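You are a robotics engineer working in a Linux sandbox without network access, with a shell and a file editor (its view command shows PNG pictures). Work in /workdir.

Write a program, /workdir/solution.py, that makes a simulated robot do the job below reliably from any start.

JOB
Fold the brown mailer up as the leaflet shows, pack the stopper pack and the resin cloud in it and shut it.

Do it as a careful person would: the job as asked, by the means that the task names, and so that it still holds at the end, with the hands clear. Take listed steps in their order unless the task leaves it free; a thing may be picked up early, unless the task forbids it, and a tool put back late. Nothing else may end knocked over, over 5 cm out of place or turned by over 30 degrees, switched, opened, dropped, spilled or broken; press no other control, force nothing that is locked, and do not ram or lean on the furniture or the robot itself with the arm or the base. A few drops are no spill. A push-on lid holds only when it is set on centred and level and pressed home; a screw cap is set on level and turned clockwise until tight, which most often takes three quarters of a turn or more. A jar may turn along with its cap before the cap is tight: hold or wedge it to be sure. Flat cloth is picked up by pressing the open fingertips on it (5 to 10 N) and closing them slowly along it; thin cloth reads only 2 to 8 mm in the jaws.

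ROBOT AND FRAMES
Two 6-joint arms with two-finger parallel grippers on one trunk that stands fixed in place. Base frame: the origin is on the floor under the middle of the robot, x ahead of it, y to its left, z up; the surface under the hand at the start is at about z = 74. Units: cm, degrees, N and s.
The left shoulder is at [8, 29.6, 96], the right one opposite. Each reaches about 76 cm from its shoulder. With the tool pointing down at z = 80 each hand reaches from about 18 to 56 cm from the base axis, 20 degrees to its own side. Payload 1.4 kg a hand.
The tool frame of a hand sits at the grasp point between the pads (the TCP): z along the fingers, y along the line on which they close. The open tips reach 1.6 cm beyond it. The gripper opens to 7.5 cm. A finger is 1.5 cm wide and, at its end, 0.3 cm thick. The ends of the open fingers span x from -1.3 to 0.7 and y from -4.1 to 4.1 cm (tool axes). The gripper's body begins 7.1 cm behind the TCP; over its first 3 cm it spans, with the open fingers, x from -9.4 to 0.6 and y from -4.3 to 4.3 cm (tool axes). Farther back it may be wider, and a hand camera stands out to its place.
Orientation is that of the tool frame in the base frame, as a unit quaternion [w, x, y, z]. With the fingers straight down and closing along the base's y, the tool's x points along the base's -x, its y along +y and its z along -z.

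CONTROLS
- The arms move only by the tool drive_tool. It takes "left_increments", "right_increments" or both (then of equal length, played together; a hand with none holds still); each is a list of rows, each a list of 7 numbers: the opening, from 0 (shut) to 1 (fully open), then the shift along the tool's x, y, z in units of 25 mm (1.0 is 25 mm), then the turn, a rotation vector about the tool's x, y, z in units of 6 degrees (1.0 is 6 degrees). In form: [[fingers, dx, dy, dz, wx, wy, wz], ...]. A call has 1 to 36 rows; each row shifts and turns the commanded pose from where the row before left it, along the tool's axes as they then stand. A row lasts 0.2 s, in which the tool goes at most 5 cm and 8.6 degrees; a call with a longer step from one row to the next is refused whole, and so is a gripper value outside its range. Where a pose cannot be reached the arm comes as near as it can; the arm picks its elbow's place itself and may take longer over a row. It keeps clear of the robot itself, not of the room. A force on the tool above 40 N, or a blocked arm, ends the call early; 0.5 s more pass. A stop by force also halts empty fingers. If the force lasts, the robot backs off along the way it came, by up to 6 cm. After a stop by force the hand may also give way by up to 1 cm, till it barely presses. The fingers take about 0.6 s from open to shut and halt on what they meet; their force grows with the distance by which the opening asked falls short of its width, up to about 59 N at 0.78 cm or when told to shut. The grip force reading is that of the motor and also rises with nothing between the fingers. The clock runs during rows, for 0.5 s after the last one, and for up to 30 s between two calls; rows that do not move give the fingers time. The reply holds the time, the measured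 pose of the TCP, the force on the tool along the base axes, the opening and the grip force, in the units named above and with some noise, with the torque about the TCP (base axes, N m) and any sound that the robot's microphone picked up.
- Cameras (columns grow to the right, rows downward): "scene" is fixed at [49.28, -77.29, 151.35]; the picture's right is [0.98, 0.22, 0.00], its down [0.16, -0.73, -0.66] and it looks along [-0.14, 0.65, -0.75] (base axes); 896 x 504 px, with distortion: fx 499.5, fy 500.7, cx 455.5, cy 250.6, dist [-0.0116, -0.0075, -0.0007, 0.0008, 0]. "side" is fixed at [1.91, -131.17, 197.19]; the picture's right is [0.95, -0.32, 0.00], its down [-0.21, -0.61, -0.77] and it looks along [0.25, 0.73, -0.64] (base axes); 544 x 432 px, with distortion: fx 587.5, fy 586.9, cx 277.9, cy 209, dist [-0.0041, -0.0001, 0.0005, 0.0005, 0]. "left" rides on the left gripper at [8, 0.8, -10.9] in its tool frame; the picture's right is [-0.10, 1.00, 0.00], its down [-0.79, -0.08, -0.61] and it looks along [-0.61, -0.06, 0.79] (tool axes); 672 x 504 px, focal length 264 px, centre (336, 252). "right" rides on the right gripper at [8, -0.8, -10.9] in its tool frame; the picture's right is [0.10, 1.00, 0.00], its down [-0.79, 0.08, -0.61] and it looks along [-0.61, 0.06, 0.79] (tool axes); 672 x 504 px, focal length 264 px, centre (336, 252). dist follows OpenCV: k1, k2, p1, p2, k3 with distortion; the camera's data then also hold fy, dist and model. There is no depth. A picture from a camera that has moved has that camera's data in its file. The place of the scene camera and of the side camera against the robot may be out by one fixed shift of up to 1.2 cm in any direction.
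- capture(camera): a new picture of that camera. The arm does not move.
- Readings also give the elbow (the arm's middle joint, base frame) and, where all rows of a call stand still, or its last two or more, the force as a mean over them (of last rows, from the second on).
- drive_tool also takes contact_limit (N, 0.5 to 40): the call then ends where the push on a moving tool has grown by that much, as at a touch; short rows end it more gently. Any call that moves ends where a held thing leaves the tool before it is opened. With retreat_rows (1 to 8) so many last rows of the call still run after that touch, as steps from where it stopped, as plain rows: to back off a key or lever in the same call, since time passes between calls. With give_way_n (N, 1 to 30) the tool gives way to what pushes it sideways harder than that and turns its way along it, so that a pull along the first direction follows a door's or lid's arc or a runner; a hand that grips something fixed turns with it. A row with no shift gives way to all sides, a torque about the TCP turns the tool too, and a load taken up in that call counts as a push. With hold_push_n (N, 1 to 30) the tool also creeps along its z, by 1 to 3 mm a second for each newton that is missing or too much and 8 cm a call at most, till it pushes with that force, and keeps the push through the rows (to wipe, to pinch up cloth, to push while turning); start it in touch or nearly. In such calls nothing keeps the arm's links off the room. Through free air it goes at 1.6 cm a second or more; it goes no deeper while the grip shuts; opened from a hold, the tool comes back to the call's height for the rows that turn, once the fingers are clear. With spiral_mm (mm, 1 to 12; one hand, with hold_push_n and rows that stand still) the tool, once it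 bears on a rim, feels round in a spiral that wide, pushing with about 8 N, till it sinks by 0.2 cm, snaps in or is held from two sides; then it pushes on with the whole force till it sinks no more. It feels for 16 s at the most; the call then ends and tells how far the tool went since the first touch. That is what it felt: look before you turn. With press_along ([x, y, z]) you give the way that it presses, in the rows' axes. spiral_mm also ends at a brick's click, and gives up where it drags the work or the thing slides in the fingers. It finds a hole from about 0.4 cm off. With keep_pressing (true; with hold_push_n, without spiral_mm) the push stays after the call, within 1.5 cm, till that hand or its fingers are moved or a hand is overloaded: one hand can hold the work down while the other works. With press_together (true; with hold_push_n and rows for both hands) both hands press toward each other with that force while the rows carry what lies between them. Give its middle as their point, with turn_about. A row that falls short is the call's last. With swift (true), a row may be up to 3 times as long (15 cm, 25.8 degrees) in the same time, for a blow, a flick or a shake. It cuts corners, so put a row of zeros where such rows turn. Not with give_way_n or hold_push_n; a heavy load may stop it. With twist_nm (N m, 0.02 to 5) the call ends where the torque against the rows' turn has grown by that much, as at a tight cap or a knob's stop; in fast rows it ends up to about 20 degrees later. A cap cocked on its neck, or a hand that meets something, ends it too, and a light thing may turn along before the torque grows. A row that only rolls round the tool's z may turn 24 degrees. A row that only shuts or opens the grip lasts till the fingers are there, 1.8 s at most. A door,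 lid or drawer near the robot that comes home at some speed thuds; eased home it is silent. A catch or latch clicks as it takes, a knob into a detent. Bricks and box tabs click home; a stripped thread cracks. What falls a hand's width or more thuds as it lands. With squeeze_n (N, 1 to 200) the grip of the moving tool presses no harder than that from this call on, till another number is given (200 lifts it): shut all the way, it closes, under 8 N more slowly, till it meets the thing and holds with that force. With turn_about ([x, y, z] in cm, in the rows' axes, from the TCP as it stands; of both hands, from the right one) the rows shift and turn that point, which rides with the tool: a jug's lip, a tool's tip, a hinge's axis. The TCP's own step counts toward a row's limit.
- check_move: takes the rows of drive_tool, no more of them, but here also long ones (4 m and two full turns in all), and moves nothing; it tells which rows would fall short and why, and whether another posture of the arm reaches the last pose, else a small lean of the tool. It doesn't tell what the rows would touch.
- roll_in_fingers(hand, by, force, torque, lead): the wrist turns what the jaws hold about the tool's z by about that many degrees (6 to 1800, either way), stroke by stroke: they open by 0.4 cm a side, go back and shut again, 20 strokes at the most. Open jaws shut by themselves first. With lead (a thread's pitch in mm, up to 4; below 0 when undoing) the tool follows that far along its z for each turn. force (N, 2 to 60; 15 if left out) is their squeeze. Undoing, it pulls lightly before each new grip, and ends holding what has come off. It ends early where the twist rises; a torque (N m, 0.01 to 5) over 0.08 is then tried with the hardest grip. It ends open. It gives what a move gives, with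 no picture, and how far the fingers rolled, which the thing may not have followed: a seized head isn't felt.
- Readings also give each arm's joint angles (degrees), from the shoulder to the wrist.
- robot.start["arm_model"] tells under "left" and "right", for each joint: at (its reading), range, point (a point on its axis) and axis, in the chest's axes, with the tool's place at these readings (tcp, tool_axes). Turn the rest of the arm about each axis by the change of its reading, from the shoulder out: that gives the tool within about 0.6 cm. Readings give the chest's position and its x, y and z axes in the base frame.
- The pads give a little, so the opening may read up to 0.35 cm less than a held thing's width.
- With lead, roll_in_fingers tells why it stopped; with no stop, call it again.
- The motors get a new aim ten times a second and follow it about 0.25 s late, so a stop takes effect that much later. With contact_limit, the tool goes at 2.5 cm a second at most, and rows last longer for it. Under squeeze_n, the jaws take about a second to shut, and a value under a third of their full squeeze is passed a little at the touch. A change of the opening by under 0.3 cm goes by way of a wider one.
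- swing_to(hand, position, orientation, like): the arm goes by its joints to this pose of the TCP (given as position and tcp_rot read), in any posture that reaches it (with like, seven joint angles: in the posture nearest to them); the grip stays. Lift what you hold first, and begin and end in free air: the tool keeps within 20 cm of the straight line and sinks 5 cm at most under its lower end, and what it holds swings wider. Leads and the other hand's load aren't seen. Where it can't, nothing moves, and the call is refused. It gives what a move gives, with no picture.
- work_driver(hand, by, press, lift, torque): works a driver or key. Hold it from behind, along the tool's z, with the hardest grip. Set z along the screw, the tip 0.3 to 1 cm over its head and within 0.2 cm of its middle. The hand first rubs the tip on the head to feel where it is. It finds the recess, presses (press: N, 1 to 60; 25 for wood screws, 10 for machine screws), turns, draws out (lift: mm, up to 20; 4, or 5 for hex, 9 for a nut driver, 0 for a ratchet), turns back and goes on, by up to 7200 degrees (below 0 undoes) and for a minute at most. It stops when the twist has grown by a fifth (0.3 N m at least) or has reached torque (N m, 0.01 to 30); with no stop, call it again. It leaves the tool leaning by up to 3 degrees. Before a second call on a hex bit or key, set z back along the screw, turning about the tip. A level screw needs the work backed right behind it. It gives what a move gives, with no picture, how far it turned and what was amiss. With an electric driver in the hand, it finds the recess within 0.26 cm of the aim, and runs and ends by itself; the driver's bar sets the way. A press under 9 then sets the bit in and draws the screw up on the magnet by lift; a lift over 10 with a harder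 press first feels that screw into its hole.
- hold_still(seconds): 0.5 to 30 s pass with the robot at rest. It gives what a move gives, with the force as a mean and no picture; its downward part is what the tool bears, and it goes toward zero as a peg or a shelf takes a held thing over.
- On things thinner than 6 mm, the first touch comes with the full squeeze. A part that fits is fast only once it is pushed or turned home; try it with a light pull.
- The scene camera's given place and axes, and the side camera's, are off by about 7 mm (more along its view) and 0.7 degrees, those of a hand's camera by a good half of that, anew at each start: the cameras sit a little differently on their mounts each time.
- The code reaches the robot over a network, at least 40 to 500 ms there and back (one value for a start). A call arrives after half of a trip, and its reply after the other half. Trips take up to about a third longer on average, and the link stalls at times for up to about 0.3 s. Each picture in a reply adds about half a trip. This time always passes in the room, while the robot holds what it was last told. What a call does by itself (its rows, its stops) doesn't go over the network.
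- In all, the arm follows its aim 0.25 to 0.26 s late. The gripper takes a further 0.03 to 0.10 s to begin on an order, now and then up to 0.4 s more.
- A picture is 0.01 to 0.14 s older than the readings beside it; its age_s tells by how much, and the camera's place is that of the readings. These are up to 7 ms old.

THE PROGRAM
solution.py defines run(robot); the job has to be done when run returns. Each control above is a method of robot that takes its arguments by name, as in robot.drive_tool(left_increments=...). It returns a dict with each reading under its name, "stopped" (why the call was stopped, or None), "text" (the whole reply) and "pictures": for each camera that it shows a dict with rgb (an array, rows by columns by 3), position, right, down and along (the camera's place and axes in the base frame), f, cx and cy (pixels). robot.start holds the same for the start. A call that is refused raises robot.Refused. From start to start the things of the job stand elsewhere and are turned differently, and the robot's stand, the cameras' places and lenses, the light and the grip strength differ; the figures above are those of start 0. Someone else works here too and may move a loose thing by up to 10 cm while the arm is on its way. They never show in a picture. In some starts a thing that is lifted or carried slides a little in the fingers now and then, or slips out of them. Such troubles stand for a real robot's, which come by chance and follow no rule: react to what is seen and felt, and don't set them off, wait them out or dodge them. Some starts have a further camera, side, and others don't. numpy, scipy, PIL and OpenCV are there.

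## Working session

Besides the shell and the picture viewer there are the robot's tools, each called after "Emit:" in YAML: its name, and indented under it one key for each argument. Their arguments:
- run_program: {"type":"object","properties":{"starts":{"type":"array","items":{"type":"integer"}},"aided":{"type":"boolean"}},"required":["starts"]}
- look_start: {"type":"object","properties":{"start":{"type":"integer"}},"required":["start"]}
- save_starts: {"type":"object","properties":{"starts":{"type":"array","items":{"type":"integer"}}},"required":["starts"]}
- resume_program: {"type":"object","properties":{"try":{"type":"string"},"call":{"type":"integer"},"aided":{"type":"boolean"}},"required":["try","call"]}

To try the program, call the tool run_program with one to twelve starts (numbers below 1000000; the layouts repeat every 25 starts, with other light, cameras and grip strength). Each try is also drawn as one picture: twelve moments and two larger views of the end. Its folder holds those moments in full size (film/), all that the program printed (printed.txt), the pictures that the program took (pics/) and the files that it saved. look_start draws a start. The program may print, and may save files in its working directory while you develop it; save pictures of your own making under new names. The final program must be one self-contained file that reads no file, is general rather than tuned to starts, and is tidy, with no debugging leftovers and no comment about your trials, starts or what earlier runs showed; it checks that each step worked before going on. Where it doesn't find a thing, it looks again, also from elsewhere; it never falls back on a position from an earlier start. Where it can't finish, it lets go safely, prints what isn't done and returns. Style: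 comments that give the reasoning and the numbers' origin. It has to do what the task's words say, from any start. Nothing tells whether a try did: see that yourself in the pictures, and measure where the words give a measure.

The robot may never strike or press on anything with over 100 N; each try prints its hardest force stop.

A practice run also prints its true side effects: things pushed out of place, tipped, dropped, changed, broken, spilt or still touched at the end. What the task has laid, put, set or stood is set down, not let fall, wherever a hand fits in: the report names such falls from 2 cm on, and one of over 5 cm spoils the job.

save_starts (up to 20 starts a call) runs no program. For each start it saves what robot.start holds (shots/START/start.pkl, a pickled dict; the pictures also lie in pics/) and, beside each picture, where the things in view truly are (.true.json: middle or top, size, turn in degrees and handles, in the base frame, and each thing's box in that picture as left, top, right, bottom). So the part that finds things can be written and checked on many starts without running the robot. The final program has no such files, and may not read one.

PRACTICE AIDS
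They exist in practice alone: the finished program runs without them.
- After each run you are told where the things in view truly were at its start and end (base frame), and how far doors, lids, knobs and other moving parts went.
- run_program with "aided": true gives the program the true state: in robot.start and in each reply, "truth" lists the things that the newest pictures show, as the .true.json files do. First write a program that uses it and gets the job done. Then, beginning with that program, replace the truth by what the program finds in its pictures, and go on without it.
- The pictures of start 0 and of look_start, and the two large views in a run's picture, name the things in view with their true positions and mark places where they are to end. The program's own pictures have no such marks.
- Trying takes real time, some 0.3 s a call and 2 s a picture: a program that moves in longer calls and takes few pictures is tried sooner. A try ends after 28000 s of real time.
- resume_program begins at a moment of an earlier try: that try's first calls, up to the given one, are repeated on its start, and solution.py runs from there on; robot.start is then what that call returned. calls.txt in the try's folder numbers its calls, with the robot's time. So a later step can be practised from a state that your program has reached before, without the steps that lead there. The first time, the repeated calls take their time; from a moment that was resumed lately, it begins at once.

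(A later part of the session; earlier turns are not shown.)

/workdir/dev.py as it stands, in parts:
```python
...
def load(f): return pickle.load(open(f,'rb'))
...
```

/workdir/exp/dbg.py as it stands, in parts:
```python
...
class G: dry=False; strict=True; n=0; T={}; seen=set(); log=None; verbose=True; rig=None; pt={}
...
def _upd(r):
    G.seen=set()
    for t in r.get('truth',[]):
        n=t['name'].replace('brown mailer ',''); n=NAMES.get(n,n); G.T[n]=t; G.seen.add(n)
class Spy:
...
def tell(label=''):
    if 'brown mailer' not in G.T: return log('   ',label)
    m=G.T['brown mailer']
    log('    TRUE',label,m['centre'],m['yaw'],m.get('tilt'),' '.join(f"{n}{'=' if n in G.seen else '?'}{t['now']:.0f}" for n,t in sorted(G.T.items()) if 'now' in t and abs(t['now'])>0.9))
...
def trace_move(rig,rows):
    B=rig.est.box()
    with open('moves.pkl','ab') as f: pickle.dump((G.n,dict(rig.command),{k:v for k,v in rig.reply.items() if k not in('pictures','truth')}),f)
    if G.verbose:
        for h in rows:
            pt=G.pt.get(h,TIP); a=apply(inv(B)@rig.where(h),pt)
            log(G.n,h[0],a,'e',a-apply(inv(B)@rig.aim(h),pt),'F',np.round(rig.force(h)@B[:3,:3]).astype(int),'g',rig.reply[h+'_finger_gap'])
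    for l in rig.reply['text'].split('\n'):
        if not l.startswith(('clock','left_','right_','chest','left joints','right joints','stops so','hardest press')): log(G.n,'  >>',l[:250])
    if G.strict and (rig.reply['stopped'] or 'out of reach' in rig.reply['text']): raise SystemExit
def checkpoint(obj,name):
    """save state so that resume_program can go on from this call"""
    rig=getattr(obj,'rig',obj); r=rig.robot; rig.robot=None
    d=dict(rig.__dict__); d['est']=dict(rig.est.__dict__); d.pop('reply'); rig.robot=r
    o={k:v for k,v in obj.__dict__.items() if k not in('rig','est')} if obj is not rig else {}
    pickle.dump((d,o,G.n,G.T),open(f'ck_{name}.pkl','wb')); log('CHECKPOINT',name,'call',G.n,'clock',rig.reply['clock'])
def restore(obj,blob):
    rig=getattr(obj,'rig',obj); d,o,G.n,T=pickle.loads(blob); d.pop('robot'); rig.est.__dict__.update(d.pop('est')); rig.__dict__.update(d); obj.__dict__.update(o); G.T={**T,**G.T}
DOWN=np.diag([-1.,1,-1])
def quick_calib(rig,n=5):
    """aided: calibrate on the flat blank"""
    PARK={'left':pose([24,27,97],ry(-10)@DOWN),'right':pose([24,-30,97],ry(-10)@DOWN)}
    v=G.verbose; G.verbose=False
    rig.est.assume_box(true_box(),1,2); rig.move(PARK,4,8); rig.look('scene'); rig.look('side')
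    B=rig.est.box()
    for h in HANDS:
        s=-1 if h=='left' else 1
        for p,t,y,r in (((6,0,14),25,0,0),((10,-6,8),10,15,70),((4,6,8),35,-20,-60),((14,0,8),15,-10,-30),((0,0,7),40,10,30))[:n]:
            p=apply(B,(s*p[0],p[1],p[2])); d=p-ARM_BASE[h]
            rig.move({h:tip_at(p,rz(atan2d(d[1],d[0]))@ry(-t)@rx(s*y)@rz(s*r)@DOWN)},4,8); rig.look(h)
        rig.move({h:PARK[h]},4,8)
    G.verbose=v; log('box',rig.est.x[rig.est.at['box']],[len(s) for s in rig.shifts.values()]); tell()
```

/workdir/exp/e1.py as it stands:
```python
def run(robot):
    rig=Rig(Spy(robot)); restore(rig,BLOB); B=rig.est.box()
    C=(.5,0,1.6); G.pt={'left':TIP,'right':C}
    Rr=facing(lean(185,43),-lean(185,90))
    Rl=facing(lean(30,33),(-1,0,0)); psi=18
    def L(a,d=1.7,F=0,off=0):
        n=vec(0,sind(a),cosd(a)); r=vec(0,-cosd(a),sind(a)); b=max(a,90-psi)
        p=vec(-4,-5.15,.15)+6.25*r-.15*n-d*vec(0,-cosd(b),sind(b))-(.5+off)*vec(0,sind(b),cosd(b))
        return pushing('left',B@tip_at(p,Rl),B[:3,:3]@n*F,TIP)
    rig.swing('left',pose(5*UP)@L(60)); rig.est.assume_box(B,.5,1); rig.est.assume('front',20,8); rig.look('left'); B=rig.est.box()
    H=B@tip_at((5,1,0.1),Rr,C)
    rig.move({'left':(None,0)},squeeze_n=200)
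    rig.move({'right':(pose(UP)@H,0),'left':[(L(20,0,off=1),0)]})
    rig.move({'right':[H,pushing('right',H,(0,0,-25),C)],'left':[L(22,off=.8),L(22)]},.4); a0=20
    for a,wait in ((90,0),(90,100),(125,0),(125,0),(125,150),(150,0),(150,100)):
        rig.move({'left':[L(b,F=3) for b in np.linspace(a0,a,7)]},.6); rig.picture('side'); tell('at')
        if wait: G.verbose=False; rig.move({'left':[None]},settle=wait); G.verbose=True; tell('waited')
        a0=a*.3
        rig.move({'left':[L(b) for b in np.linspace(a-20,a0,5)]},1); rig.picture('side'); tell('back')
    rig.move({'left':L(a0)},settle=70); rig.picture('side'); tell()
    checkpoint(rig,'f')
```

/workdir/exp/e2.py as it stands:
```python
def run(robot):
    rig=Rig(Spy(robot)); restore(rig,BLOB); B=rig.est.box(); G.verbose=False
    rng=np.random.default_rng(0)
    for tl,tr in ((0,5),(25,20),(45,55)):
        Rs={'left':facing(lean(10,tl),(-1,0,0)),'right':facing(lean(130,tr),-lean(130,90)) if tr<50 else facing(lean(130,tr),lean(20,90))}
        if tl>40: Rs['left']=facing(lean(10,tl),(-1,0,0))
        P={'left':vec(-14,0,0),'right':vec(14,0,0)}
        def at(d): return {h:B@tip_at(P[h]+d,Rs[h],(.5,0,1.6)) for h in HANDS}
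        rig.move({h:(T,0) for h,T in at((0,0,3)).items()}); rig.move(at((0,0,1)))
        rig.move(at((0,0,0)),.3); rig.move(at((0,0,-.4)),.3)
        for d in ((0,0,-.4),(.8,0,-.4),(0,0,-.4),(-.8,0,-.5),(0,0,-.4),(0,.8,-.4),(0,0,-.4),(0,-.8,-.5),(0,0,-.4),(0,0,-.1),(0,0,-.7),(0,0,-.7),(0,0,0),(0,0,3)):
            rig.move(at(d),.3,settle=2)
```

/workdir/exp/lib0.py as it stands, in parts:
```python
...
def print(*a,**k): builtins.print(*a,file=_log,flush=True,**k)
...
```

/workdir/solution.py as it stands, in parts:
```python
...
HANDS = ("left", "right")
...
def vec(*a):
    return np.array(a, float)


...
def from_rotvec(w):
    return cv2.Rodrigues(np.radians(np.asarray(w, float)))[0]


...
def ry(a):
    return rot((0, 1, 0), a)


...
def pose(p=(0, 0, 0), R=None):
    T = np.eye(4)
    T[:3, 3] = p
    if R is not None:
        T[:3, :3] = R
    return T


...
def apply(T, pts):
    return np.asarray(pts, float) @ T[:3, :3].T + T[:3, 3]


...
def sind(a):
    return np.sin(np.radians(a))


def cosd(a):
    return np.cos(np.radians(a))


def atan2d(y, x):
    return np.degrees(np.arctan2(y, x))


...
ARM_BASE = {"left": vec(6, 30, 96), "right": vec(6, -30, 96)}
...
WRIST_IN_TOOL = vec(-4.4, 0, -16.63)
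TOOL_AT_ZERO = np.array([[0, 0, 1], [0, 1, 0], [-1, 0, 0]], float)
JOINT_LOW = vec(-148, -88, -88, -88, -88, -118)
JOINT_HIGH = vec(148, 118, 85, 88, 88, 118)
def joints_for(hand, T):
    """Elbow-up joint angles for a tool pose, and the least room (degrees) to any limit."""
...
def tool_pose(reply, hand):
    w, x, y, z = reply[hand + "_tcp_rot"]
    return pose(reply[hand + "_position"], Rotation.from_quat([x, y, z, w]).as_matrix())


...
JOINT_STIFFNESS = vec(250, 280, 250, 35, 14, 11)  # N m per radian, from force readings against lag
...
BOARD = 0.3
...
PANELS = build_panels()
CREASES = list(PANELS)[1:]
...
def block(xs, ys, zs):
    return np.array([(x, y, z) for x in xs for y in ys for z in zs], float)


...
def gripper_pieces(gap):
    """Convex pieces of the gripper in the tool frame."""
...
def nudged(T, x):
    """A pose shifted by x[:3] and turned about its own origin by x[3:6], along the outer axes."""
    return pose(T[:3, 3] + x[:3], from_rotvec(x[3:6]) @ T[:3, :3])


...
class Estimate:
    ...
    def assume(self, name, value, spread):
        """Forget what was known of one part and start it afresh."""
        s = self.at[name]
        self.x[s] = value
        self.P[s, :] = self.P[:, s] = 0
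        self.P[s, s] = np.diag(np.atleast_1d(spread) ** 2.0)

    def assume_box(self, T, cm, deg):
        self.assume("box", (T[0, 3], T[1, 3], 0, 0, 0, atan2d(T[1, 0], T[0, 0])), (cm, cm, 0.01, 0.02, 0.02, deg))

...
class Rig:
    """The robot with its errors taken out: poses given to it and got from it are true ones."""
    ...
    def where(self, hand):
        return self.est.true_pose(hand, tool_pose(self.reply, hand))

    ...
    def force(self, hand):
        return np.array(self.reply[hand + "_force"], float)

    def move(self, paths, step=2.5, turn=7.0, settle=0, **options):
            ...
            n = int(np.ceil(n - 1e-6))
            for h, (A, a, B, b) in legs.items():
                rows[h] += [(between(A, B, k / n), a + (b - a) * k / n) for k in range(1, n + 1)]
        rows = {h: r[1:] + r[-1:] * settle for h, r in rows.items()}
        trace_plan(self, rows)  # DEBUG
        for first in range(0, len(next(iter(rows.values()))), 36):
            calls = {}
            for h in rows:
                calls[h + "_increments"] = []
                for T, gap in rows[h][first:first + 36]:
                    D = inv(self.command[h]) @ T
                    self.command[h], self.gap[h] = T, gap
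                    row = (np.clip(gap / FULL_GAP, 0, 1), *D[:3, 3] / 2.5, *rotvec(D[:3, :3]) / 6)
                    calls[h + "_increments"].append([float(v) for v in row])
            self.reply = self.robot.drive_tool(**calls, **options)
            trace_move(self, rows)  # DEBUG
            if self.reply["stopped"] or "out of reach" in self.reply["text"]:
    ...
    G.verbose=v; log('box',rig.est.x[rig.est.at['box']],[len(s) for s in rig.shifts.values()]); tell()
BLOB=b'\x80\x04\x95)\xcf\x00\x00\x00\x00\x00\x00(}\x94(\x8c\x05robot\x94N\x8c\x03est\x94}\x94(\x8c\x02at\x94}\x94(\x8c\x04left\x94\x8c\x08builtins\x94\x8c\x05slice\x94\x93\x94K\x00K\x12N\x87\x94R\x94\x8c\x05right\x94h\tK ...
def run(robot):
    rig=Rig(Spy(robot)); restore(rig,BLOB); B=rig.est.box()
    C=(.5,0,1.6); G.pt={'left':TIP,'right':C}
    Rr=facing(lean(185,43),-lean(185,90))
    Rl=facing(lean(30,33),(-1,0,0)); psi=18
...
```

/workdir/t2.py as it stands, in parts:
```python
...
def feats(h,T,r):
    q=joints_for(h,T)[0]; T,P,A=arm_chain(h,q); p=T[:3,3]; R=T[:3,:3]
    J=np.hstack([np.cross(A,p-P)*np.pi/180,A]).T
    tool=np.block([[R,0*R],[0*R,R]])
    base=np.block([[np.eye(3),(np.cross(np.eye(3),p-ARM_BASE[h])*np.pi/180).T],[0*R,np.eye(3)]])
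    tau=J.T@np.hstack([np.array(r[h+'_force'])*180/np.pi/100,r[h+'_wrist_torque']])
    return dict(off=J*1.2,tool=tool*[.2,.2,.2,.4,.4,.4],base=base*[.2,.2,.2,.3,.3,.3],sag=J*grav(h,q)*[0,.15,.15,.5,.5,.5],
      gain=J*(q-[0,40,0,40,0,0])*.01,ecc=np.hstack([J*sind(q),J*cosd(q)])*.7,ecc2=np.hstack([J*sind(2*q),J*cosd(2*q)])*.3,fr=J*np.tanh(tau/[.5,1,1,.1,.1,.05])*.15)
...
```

```bash
cd /workdir && cat > sim <<'E'
#!/usr/bin/env python3
# my own rough physics model with the robot's API: ./sim [k=v ...]; runs solution.py; frames -> v/frames.pkl
import os,sys,pickle,numpy as np,mujoco,time
os.chdir('/workdir/v'); ns={}; exec(compile(open('/workdir/solution.py').read(),'solution.py','exec'),ns); globals().update(ns)
O=dict(x=44,y=0,yaw=-90,seed=0,err=0.0,v=1,mu=1.0,k=1.0,cc=.45,load='',save='',ang='',lim=178)
for a in sys.argv[1:]:
    k,v=a.split('=',1); O[k]=v if isinstance(O.get(k),str) else float(v)
rng=np.random.default_rng(int(O['seed']))
f=lambda a:' '.join(f'{x:.6g}' for x in np.ravel(a)); m_=lambda a:f(np.array(a)/100)
assets=[]
def mesh(name,P,extra=''):
    assets.append(f'<mesh name="{name}" vertex="{m_(P)}"/>'); return f'<geom name="{name}" type="mesh" mesh="{name}" {extra}/>'
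LEN=dict(front=17.2,back=17.2,lid=15.4,tuck=14.4,front_ear=5.8,back_ear=5.8,wing=9.3,outer=10.3,top=9.6,inner=9.5)
def panel(n):
    par,at,out,ol,_=PANELS[n]; ol=ol.copy()
    if 'ear' in n: ol[:2,1]*=5.4/5.32
    P=np.array([(*p,z) for p in ol for z in (0,BOARD)]); s=f'<body name="{n}">'
    if par is None: s+='<freejoint name="box"/>'
    else:
        k=.0128*LEN[n.rstrip('LR')]*O['k']
        s+=f'<joint name="{n}" pos="{m_(at)}" axis="{out[1]} {-out[0]} 0" stiffness="{k}" damping="{k*.04}" frictionloss="{k*.04}" solreffriction=".004 1" solimpfriction=".999 .9999 .001" armature="1e-5" range="-60 {O["lim"]}" solreflimit=".004 1"/>'
    s+=mesh(n,P,f'density="160" friction="{O["cc"]}"')
    return s+''.join(panel(c) for c in PANELS if PANELS[c][0]==n)+'</body>'
KP=JOINT_STIFFNESS; FR=[.5,1,.9,.2,.12,.08]
def arm(h):
    pos=[ARM_BASE[h],(2,0,0),(0,0,26.4),(24.5,0,6),(7.4,0,0),(0,0,0)]; ax=['0 0 1','0 1 0','0 1 0','0 1 0','0 0 1','1 0 0']; s=''; H=h[0].upper()
    for i in range(6): s+=f'<body pos="{m_(pos[i])}" gravcomp="1"><inertial pos="0 0 0" mass=".5" diaginertia="1e-3 1e-3 1e-3"/><joint name="{h}{i}" axis="{ax[i]}" stiffness="{KP[i]}" damping="{KP[i]*.1}" frictionloss="{FR[i]}" solreffriction=".004 1" solimpfriction=".999 .9999 .001" armature=".005"/>'
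    c='contype="2" conaffinity="1" density="500"'
    s+=f'<body name="{h}" gravcomp="1" pos="{m_(-TOOL_AT_ZERO@WRIST_IN_TOOL)}" xyaxes="{f(TOOL_AT_ZERO.T[:2])}">'
    G_=gripper_pieces(0); s+=mesh(H+'palm',G_[0],c)+mesh(H+'motor',G_[1],c)+mesh(H+'cam',block((6.8,10),(-2.2,2.2),(-13.4,-10.2)),c)+mesh(H+'rod',block((-1.5,7),(-.8,.8),(-12.6,-11)),c)
    for k,sg in enumerate((-1,1)):
        s+=f'<body gravcomp="1"><joint name="{h}f{k}" type="slide" axis="0 {sg} 0" damping="60" armature=".5" range="0 .0375" solreflimit=".004 1"/>'+''.join(mesh(f'{H}f{"-+"[k]}{j}',G_[2+4*k+j],c+f' priority="1" friction="{O["mu"]}" solref=".006 1"') for j in range(4))+'</body>'
    return s+'</body>'*7
ITEMS={'pack':(4,2.25,1),'cloud':(4.1,2.4,.9)}
body=panel('floor')+arm('left')+arm('right')+''.join(f'<body name="{n}" pos="{m_((40,-40+80*i,74+s[2]))}"><freejoint name="{n}"/>'+mesh(n,block(*[(-a,a) for a in s]),'mass=".04" friction=".4"')+'</body>' for i,(n,s) in enumerate(ITEMS.items()))
xml=f'''<mujoco><option timestep=".002" integrator="implicitfast" cone="elliptic" impratio="30" noslip_iterations="2"/><default><geom solref=".004 1" solimp=".99 .999 .0005"/></default><asset>{"".join(assets)}</asset>
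<worldbody><geom name="table" type="plane" size="2 2 1" pos="0 0 .74" friction=".4" priority="0"/>{body}</worldbody>
<equality>{"".join(f'<joint joint1="{h}f0" joint2="{h}f1" solref=".004 1"/>' for h in HANDS)}</equality>
<actuator>{"".join(f'<position name="{h}" joint="{h}f0" kp="30000" forcerange="-118 118"/>' for h in HANDS)}</actuator></mujoco>'''
M=mujoco.MjModel.from_xml_string(xml); D=mujoco.MjData(M)
adr=lambda n:M.joint(n).qposadr[0]
CA=np.array([adr(n) for n in CREASES]); QA={h:np.array([adr(f'{h}{i}') for i in range(6)]) for h in HANDS}
def bodyT(n): b=D.body(n); return pose(b.xpos*100,b.xmat.reshape(3,3))
class Fake:
    Refused=RuntimeError
    def __init__(s):
        s.T=dict(PARK); s.g={h:7.5 for h in HANDS}; s.go=dict(s.g); s.rest=np.zeros(len(CA)); s.lock=np.zeros(len(CA),bool); s.off={h:np.zeros(6) for h in HANDS}
        D.qpos[:7]=(O['x']/100,O['y']/100,.74,cosd(O['yaw']/2),0,0,sind(O['yaw']/2)); s.frames=[]; s.touch={}; s.peak=np.zeros(len(CA)); s.sq={h:59 for h in HANDS}
        for h in HANDS: D.qpos[QA[h]]=np.radians(joints_for(h,s.T[h])[0]); D.qpos[[adr(h+'f0'),adr(h+'f1')]]=.0375
        for a in filter(None,O['ang'].split(',')):
            n,v=a.split(':')
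            for i,c in enumerate(CREASES):
                if n in (c,c.rstrip('LR')): s.rest[i]=float(v); D.qpos[CA[i]]=np.radians(float(v))
        if O['load']: d,D.qpos[:],ns['BLOB']=pickle.load(open(f'st_{O["load"]}.pkl','rb')); s.__dict__.update(d)
        s.frames=[]; s.q={h:np.radians(joints_for(h,s.T[h])[0]) for h in HANDS}; s.text=[]
        s.go_row({},.2); s.start=s.reply()
    def wrench(s,h):
        F=np.zeros(3); b=np.zeros(6); H=h[0].upper()
        for i in range(D.ncon):
            c=D.contact[i]; n1,n2=M.geom(c.geom1).name,M.geom(c.geom2).name
            if H in (n1[0],n2[0]):
                mujoco.mj_contactForce(M,D,i,b); F+=b[:3]@c.frame.reshape(3,3)*(1 if n2[0]==H else -1)
                k=n1+':'+n2 if n1[0]==H else n2+':'+n1
                if b[0]>.05: s.touch[k]=max(s.touch.get(k,0),b[0])
        return F
    def go_row(s,new,dur):
        q0=dict(s.q)
        for h,T in new.items():
            s.off[h]=s.off[h]*.98+np.linalg.norm(T[:3,3]-s.T[h][:3,3])**.5*.15*rng.normal(size=6)*O['err']*vec(1,1,.7,2,2,2)
            s.T[h]=T; s.q[h]=np.radians(np.clip(joints_for(h,nudged(T,s.off[h]))[0],JOINT_LOW-2,JOINT_HIGH+2))
        n=int(dur/.02+.5)
        for k in range(n):
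            for h in HANDS:
                M.qpos_spring[QA[h]]=q0[h]+(s.q[h]-q0[h])*(k+1)/n
                s.go[h]+=np.clip(s.g[h]-s.go[h],-.25,.25); D.actuator(h).ctrl=(s.go[h] if s.go[h]>.01 else -.6)/200; M.actuator(h).forcerange[0]=-2*s.sq[h]
            a=np.degrees(D.qpos[CA]); r=s.rest
            up=a>r+10; r[:]=np.where(up,np.maximum(r,.55*(a-10)),r); r+=np.where(up,np.maximum(.65*(a-10)-r,0),0)*.02/8
            r[:]=np.minimum(r,a+O.get('rev',14)); r[s.lock]=90; M.qpos_spring[CA]=np.radians(r)
            for S,sg in (('L',-1),('R',1)):
                i=[CREASES.index(c+S) for c in ('outer','top','inner')]
                if not s.lock[i[0]] and a[i].sum()>262 and abs(a[i[0]]-90)<6: s.lock[i]=True; M.jnt_stiffness[[M.joint(CREASES[j]).id for j in i]]*=8; s.text.append('sound: click')
            mujoco.mj_step(M,D,10)
            if k%3==0:
                for h in HANDS:
                    if np.linalg.norm(s.wrench(h))>42: s.text.append('OVERLOAD '+h)
        s.frames.append((G.n+1,D.geom_xpos.copy()*100,D.geom_xmat.copy()))
    def reply(s):
        r={'stopped':None,'text':'\n'.join(['clock']+sorted(set(s.text))),'clock':round(D.time,1)}; s.text=[]
        for h in HANDS:
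            T=nudged(bodyT(h),-s.off[h]); x,y,z,w=Rotation.from_matrix(T[:3,:3]).as_quat()
            r.update({h+'_position':T[:3,3],h+'_tcp_rot':[w,x,y,z],h+'_force':s.wrench(h),h+'_wrist_torque':[0,0,0],h+'_finger_gap':round(D.qpos[adr(h+'f0')]*200,2),h+'_grip_force':round(-D.actuator(h).force[0]/2,1)})
        B=bodyT('floor'); c=apply(B,(0,0,.15))
        r['truth']=[dict(name='brown mailer',centre=c.round(1).tolist(),yaw=round(atan2d(B[1,0],B[0,0])),tilt=round(np.degrees(np.arccos(min(B[2,2],1)))))]+[dict(name=n,now=a) for n,a in zip(CREASES,np.degrees(D.qpos[CA]))]
        r['truth']+=[dict(name=k,centre=bodyT(n)[:3,3],yaw=atan2d(*bodyT(n)[1::-1,0])) for k,n in (('stopper pack','pack'),('resin cloud','cloud'))]
        G.touch=s.touch; return r
    def drive_tool(s,**k):
        hs=[h for h in HANDS if h+'_increments' in k]; s.touch={}
        for h in hs: s.sq[h]=min(k.get('squeeze_n',s.sq[h]),59)
        for rows in zip(*[k[h+'_increments'] for h in hs]):
            new={}; dur=.2
            for h,row in zip(hs,np.array(rows)):
                if not row[1:].round(6).any(): dur=max(dur,abs(s.go[h]-row[0]*7.5)/12)
                s.g[h]=row[0]*7.5; new[h]=s.T[h]@pose(row[1:4]*2.5,from_rotvec(row[4:]*6))
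                assert np.linalg.norm(row[1:4])<=2 and np.linalg.norm(row[4:])*6<=8.6
            s.go_row(new,dur)
        s.go_row({},.6); return s.reply()
    def hold_still(s,seconds): s.touch={}; s.go_row({},seconds); return s.reply()
    def swing_to(s,hand,position,orientation):
        s.go_row({hand:tool_pose({hand+'_position':position,hand+'_tcp_rot':orientation},hand)},2); s.go_row({},.5); return s.reply()
def look(rig,camera,**k):
    B=bodyT('floor'); rig.est.assume_box(B,.05,.2)
    for n,a in zip(CREASES,np.degrees(D.qpos[CA])): rig.est.assume(n,a+rng.normal()*O['err']*8,1)
    return True
Rig.look=look; Rig.picture=lambda *a,**k:None
ns['log']=print; G.dry=True; G.verbose=O['v']>0; G.O=O
_ck=checkpoint
def ck(obj,name):
    if O['err']==0:
        _ck(obj,name); pickle.dump(({k:v for k,v in R.__dict__.items() if k!='frames'},D.qpos.copy(),open(f'ck_{name}.pkl','rb').read()),open(f'st_{name}.pkl','wb'))
ns['checkpoint']=ck
R=Fake()
for i in np.nonzero(R.lock)[0]: M.jnt_stiffness[M.joint(CREASES[i]).id]=1
t=time.time()
try: run(R)
finally:
    geo=[(i,M.geom(i).name,M.mesh_vert[M.mesh_vertadr[k]:][:M.mesh_vertnum[k]]*100) for i,k in enumerate(M.geom_dataid) if k>=0]
    pickle.dump((geo,R.frames,O),open('frames.pkl','wb')); print('sim',round(D.time),'s in',round(time.time()-t))
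E
cat > show <<'E'
#!/usr/bin/env python3
# show az,el[,scale,u,v,z] call[.share] ... : frames of the local model
import sys,pickle,numpy as np,cv2
from scipy.spatial import ConvexHull
geo,fr,O=pickle.load(open('/workdir/v/frames.pkl','rb'))
ims=[];W,H=330,260
hull={i:ConvexHull(V).simplices for i,_,V in geo}
c,s=np.cos(np.radians(O['yaw'])),np.sin(np.radians(O['yaw'])); RB=np.array([[c,-s,0],[s,c,0],[0,0,1]])
for a in sys.argv[1:]:
    if ',' in a:
        p=list(map(float,a.split(','))); az,el,k,*ctr=p+[0,0,8,0,0,8][len(p):]; az,el=np.radians([az,el])
        d=np.array([np.cos(el)*np.cos(az),np.cos(el)*np.sin(az),-np.sin(el)]); r=np.array([np.sin(az),-np.cos(az),0]); C=np.array([r,np.cross(d,r),d]); continue
    n=int(float(a)); F=[x for x in fr if x[0]==n]; _,xp,xm=F[int((float(a)-n)*len(F)) if '.' in a else -1]
    im=np.full((H,W,3),235,np.uint8); Z=np.full((H,W),1e9); ID=np.zeros((H,W),np.uint8); yy,xx=np.mgrid[:H,:W]
    for i,name,V in geo:
        P=(((V@xm[i].reshape(3,3).T+xp[i])-(O['x'],O['y'],74))@RB-ctr)@C.T*k+(W/2,H/2,0)
        col=np.array({'L':(200,120,90),'R':(90,170,90)}.get(name[0],(170,60,130) if name in('pack','cloud') else (70,130,230) if 'ear' in name or 'wing' in name else (120,170,210)))
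        for t in hull[i]:
            T=P[t]; nn=np.cross(T[1]-T[0],T[2]-T[0]); nn/=np.linalg.norm(nn)+1e-12
            if abs(nn[2])<.03: continue
            m=np.zeros((H,W),np.uint8); cv2.fillConvexPoly(m,(T[:,:2]*16).astype(np.int32),1,8,4); m=m>0
            z=np.clip(T[0,2]-(nn[0]*(xx[m]-T[0,0])+nn[1]*(yy[m]-T[0,1]))/nn[2],T[:,2].min(),T[:,2].max()); b=z<Z[m]; m[m]=b; Z[m]=z[b]; ID[m]=i+1
            im[m]=col*(.5+.5*abs(nn@(.3,.5,.81)))
    im[(ID!=np.roll(ID,1,0))|(ID!=np.roll(ID,1,1))]//=2
    cv2.putText(im,a,(4,14),0,.45,(0,0,0)); im[:,0]=im[0]=0; ims.append(im)
n=min(len(ims),3); ims+=[ims[0]*0]*(-len(ims)%n)
cv2.imwrite('/workdir/v/a.png',np.vstack([np.hstack(ims[i:i+n]) for i in range(0,len(ims),n)]))
E
chmod +x sim show
python3 - <<'E'
s=open('exp/dbg.py').read()
s=s.replace("    PARK={'left':pose([24,27,97],ry(-10)@DOWN),'right':pose([24,-30,97],ry(-10)@DOWN)}\n","").replace("def quick_calib","PARK={'left':pose([24,27,97],ry(-10)@DOWN),'right':pose([24,-30,97],ry(-10)@DOWN)}\ndef quick_calib")
s=s.replace("    for l in rig.reply['text']","        if G.dry: tell(' '.join(f'{k}={v:.0f}' for k,v in G.touch.items()))\n    for l in rig.reply['text']")
open('exp/dbg.py','w').write(s)
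s=open('exp/e1.py').read()
s=s.replace("restore(rig,BLOB);","rig.look('scene');").replace("((90,0),(90,100),(125,0),(125,0),(125,150),(150,0),(150,100))","((90,0),(125,0),(150,0))")
open('exp/e2.py','w').write(s)
E
./mk exp/e2.py; ./sim x=40.2 y=-.4 yaw=-73 ang=front:20 | cut -c1-150
```

```text
1 l [-3.92 -8.44  8.86] e [ 0.08 -0.08  0.14] F [0 0 0] g 7.5
    TRUE  [40.2, -0.4, 74.1] -73 0 front=20
2 l [-3.92 -8.43  8.86] e [ 0.08 -0.08  0.14] F [0 0 0] g -0.04
    TRUE  [40.2, -0.4, 74.1] -73 0 front=20
3 r [5.22 1.08 1.1 ] e [ 0.22  0.08 -0.  ] F [0 0 0] g -0.04
3 l [ -3.88 -12.53   1.81] e [ 0.12 -0.03  0.13] F [0 0 0] g -0.04
    TRUE  [40.2, -0.4, 74.1] -73 0 front=20
4 r [5.23 0.95 0.28] e [-2.57  1.31  3.56] F [ 4 -3 33] g -0.04
4 l [ -4.06 -11.33   0.42] e [-0.06 -0.38 -0.16] F [ 0 -2  1] g -0.04
    TRUE Rf-0:floor=19 Rf+0:floor=15 Lf+0:front=2 [40.2, -0.4, 74.1] -73 0 front=19
5 l [-3.99 -5.73  4.73] e [ 0.13 -0.78 -0.24] F [-1 -4  2] g -0.04
    TRUE Lf+0:front=8 Rf-0:floor=39 Rf+0:floor=34 [40.4, -0.3, 74.1] -74 0 front=85
5   >> OVERLOAD right
    TRUE at [40.4, -0.3, 74.1] -74 0 front=85
6 l [ -3.87 -10.76   1.22] e [ 0.13 -0.02  0.13] F [0 0 0] g -0.04
    TRUE Lf+0:front=4 Rf-0:floor=37 Rf+0:floor=33 [40.5, -0.3, 74.1] -75 0 front=44
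6   >> OVERLOAD right
    TRUE back [40.5, -0.3, 74.1] -75 0 front=44
7 l [-3.86 -3.2   4.52] e [ 0.43 -0.66  0.25] F [-1 -4  6] g -0.04
    TRUE Rf-0:floor=40 Rf+0:floor=34 Lf+0:front=6 Rpalm:front_earR=2 [40.6, -0.2, 74.1] -75 0 front=114 front_earR=-11
7   >> OVERLOAD right
    TRUE at [40.6, -0.2, 74.1] -75 0 front=114 front_earR=-11
8 l [ -3.88 -10.17   2.2 ] e [ 0.12 -0.02  0.14] F [0 0 0] g -0.04
    TRUE Lf+0:front=6 Rf-0:floor=36 Rf+0:floor=34 Rpalm:front_earR=2 [40.6, -0.1, 74.1] -76 0 front=60 front_earR=-1
8   >> OVERLOAD right
    TRUE back [40.6, -0.1, 74.1] -76 0 front=60 front_earR=-1
9 l [-3.92 -2.    3.93] e [ 0.43 -0.64  1.12] F [-11 -11  27] g -0.04
    TRUE Rf-0:floor=21 Rf+0:floor=18 Lf+0:front=46 Rpalm:front_earR=9 Rf+2:front=12 [40.7, -0.1, 74.1] -76 0 front=128 front_earL=-5 front_earR=-39
9   >> OVERLOAD left
    TRUE at [40.7, -0.1, 74.1] -76 0 front=128 front_earL=-5 front_earR=-39
10 l [-3.88 -9.64  2.83] e [ 0.12 -0.02  0.14] F [0 0 0] g -0.04
    TRUE Lf+0:front=39 Rf-0:floor=22 Rf+0:floor=18 Rf+2:front=8 [40.9, -0.0, 74.1] -77 0 front=79 front_earL=-1 front_earR=-26
10   >> OVERLOAD left
    TRUE back [40.9, -0.0, 74.1] -77 0 front=79 front_earL=-1 front_earR=-26
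11 l [-3.88 -9.64  2.83] e [ 0.12 -0.02  0.14] F [0 0 0] g -0.04
    TRUE Rf-0:floor=18 Rf+0:floor=14 [40.9, 0.0, 74.1] -77 0 front=79 front_earL=-1 front_earR=-26
12 l [-3.88 -9.64  2.83] e [ 0.12 -0.02  0.14] F [0 0 0] g -0.04
    TRUE Rf-0:floor=17 Rf+0:floor=14 [40.9, 0.0, 74.1] -77 0 front=79 front_earL=-1 front_earR=-26
    TRUE  [40.9, 0.0, 74.1] -77 0 front=79 front_earL=-1 front_earR=-26
CHECKPOINT f call 12 clock 49.1
sim 49 s in 9
```

```bash
cd /workdir && ls && wc -l src/*.py exp/*.py
```

```text
__pycache__
dev.py
dry
exp
last
log.txt
mk
mont
pics
runs
shots
show
sim
solution.py
src
start0
t.py
t2.py
v
  148 src/a_base.py
   28 src/b_cam.py
  125 src/c_model.py
  203 src/d_fit.py
  112 src/e_state.py
  128 src/f_rig.py
   73 exp/dbg.py
   21 exp/e1.py
   21 exp/e2.py
   66 exp/lib0.py
  925 total
```

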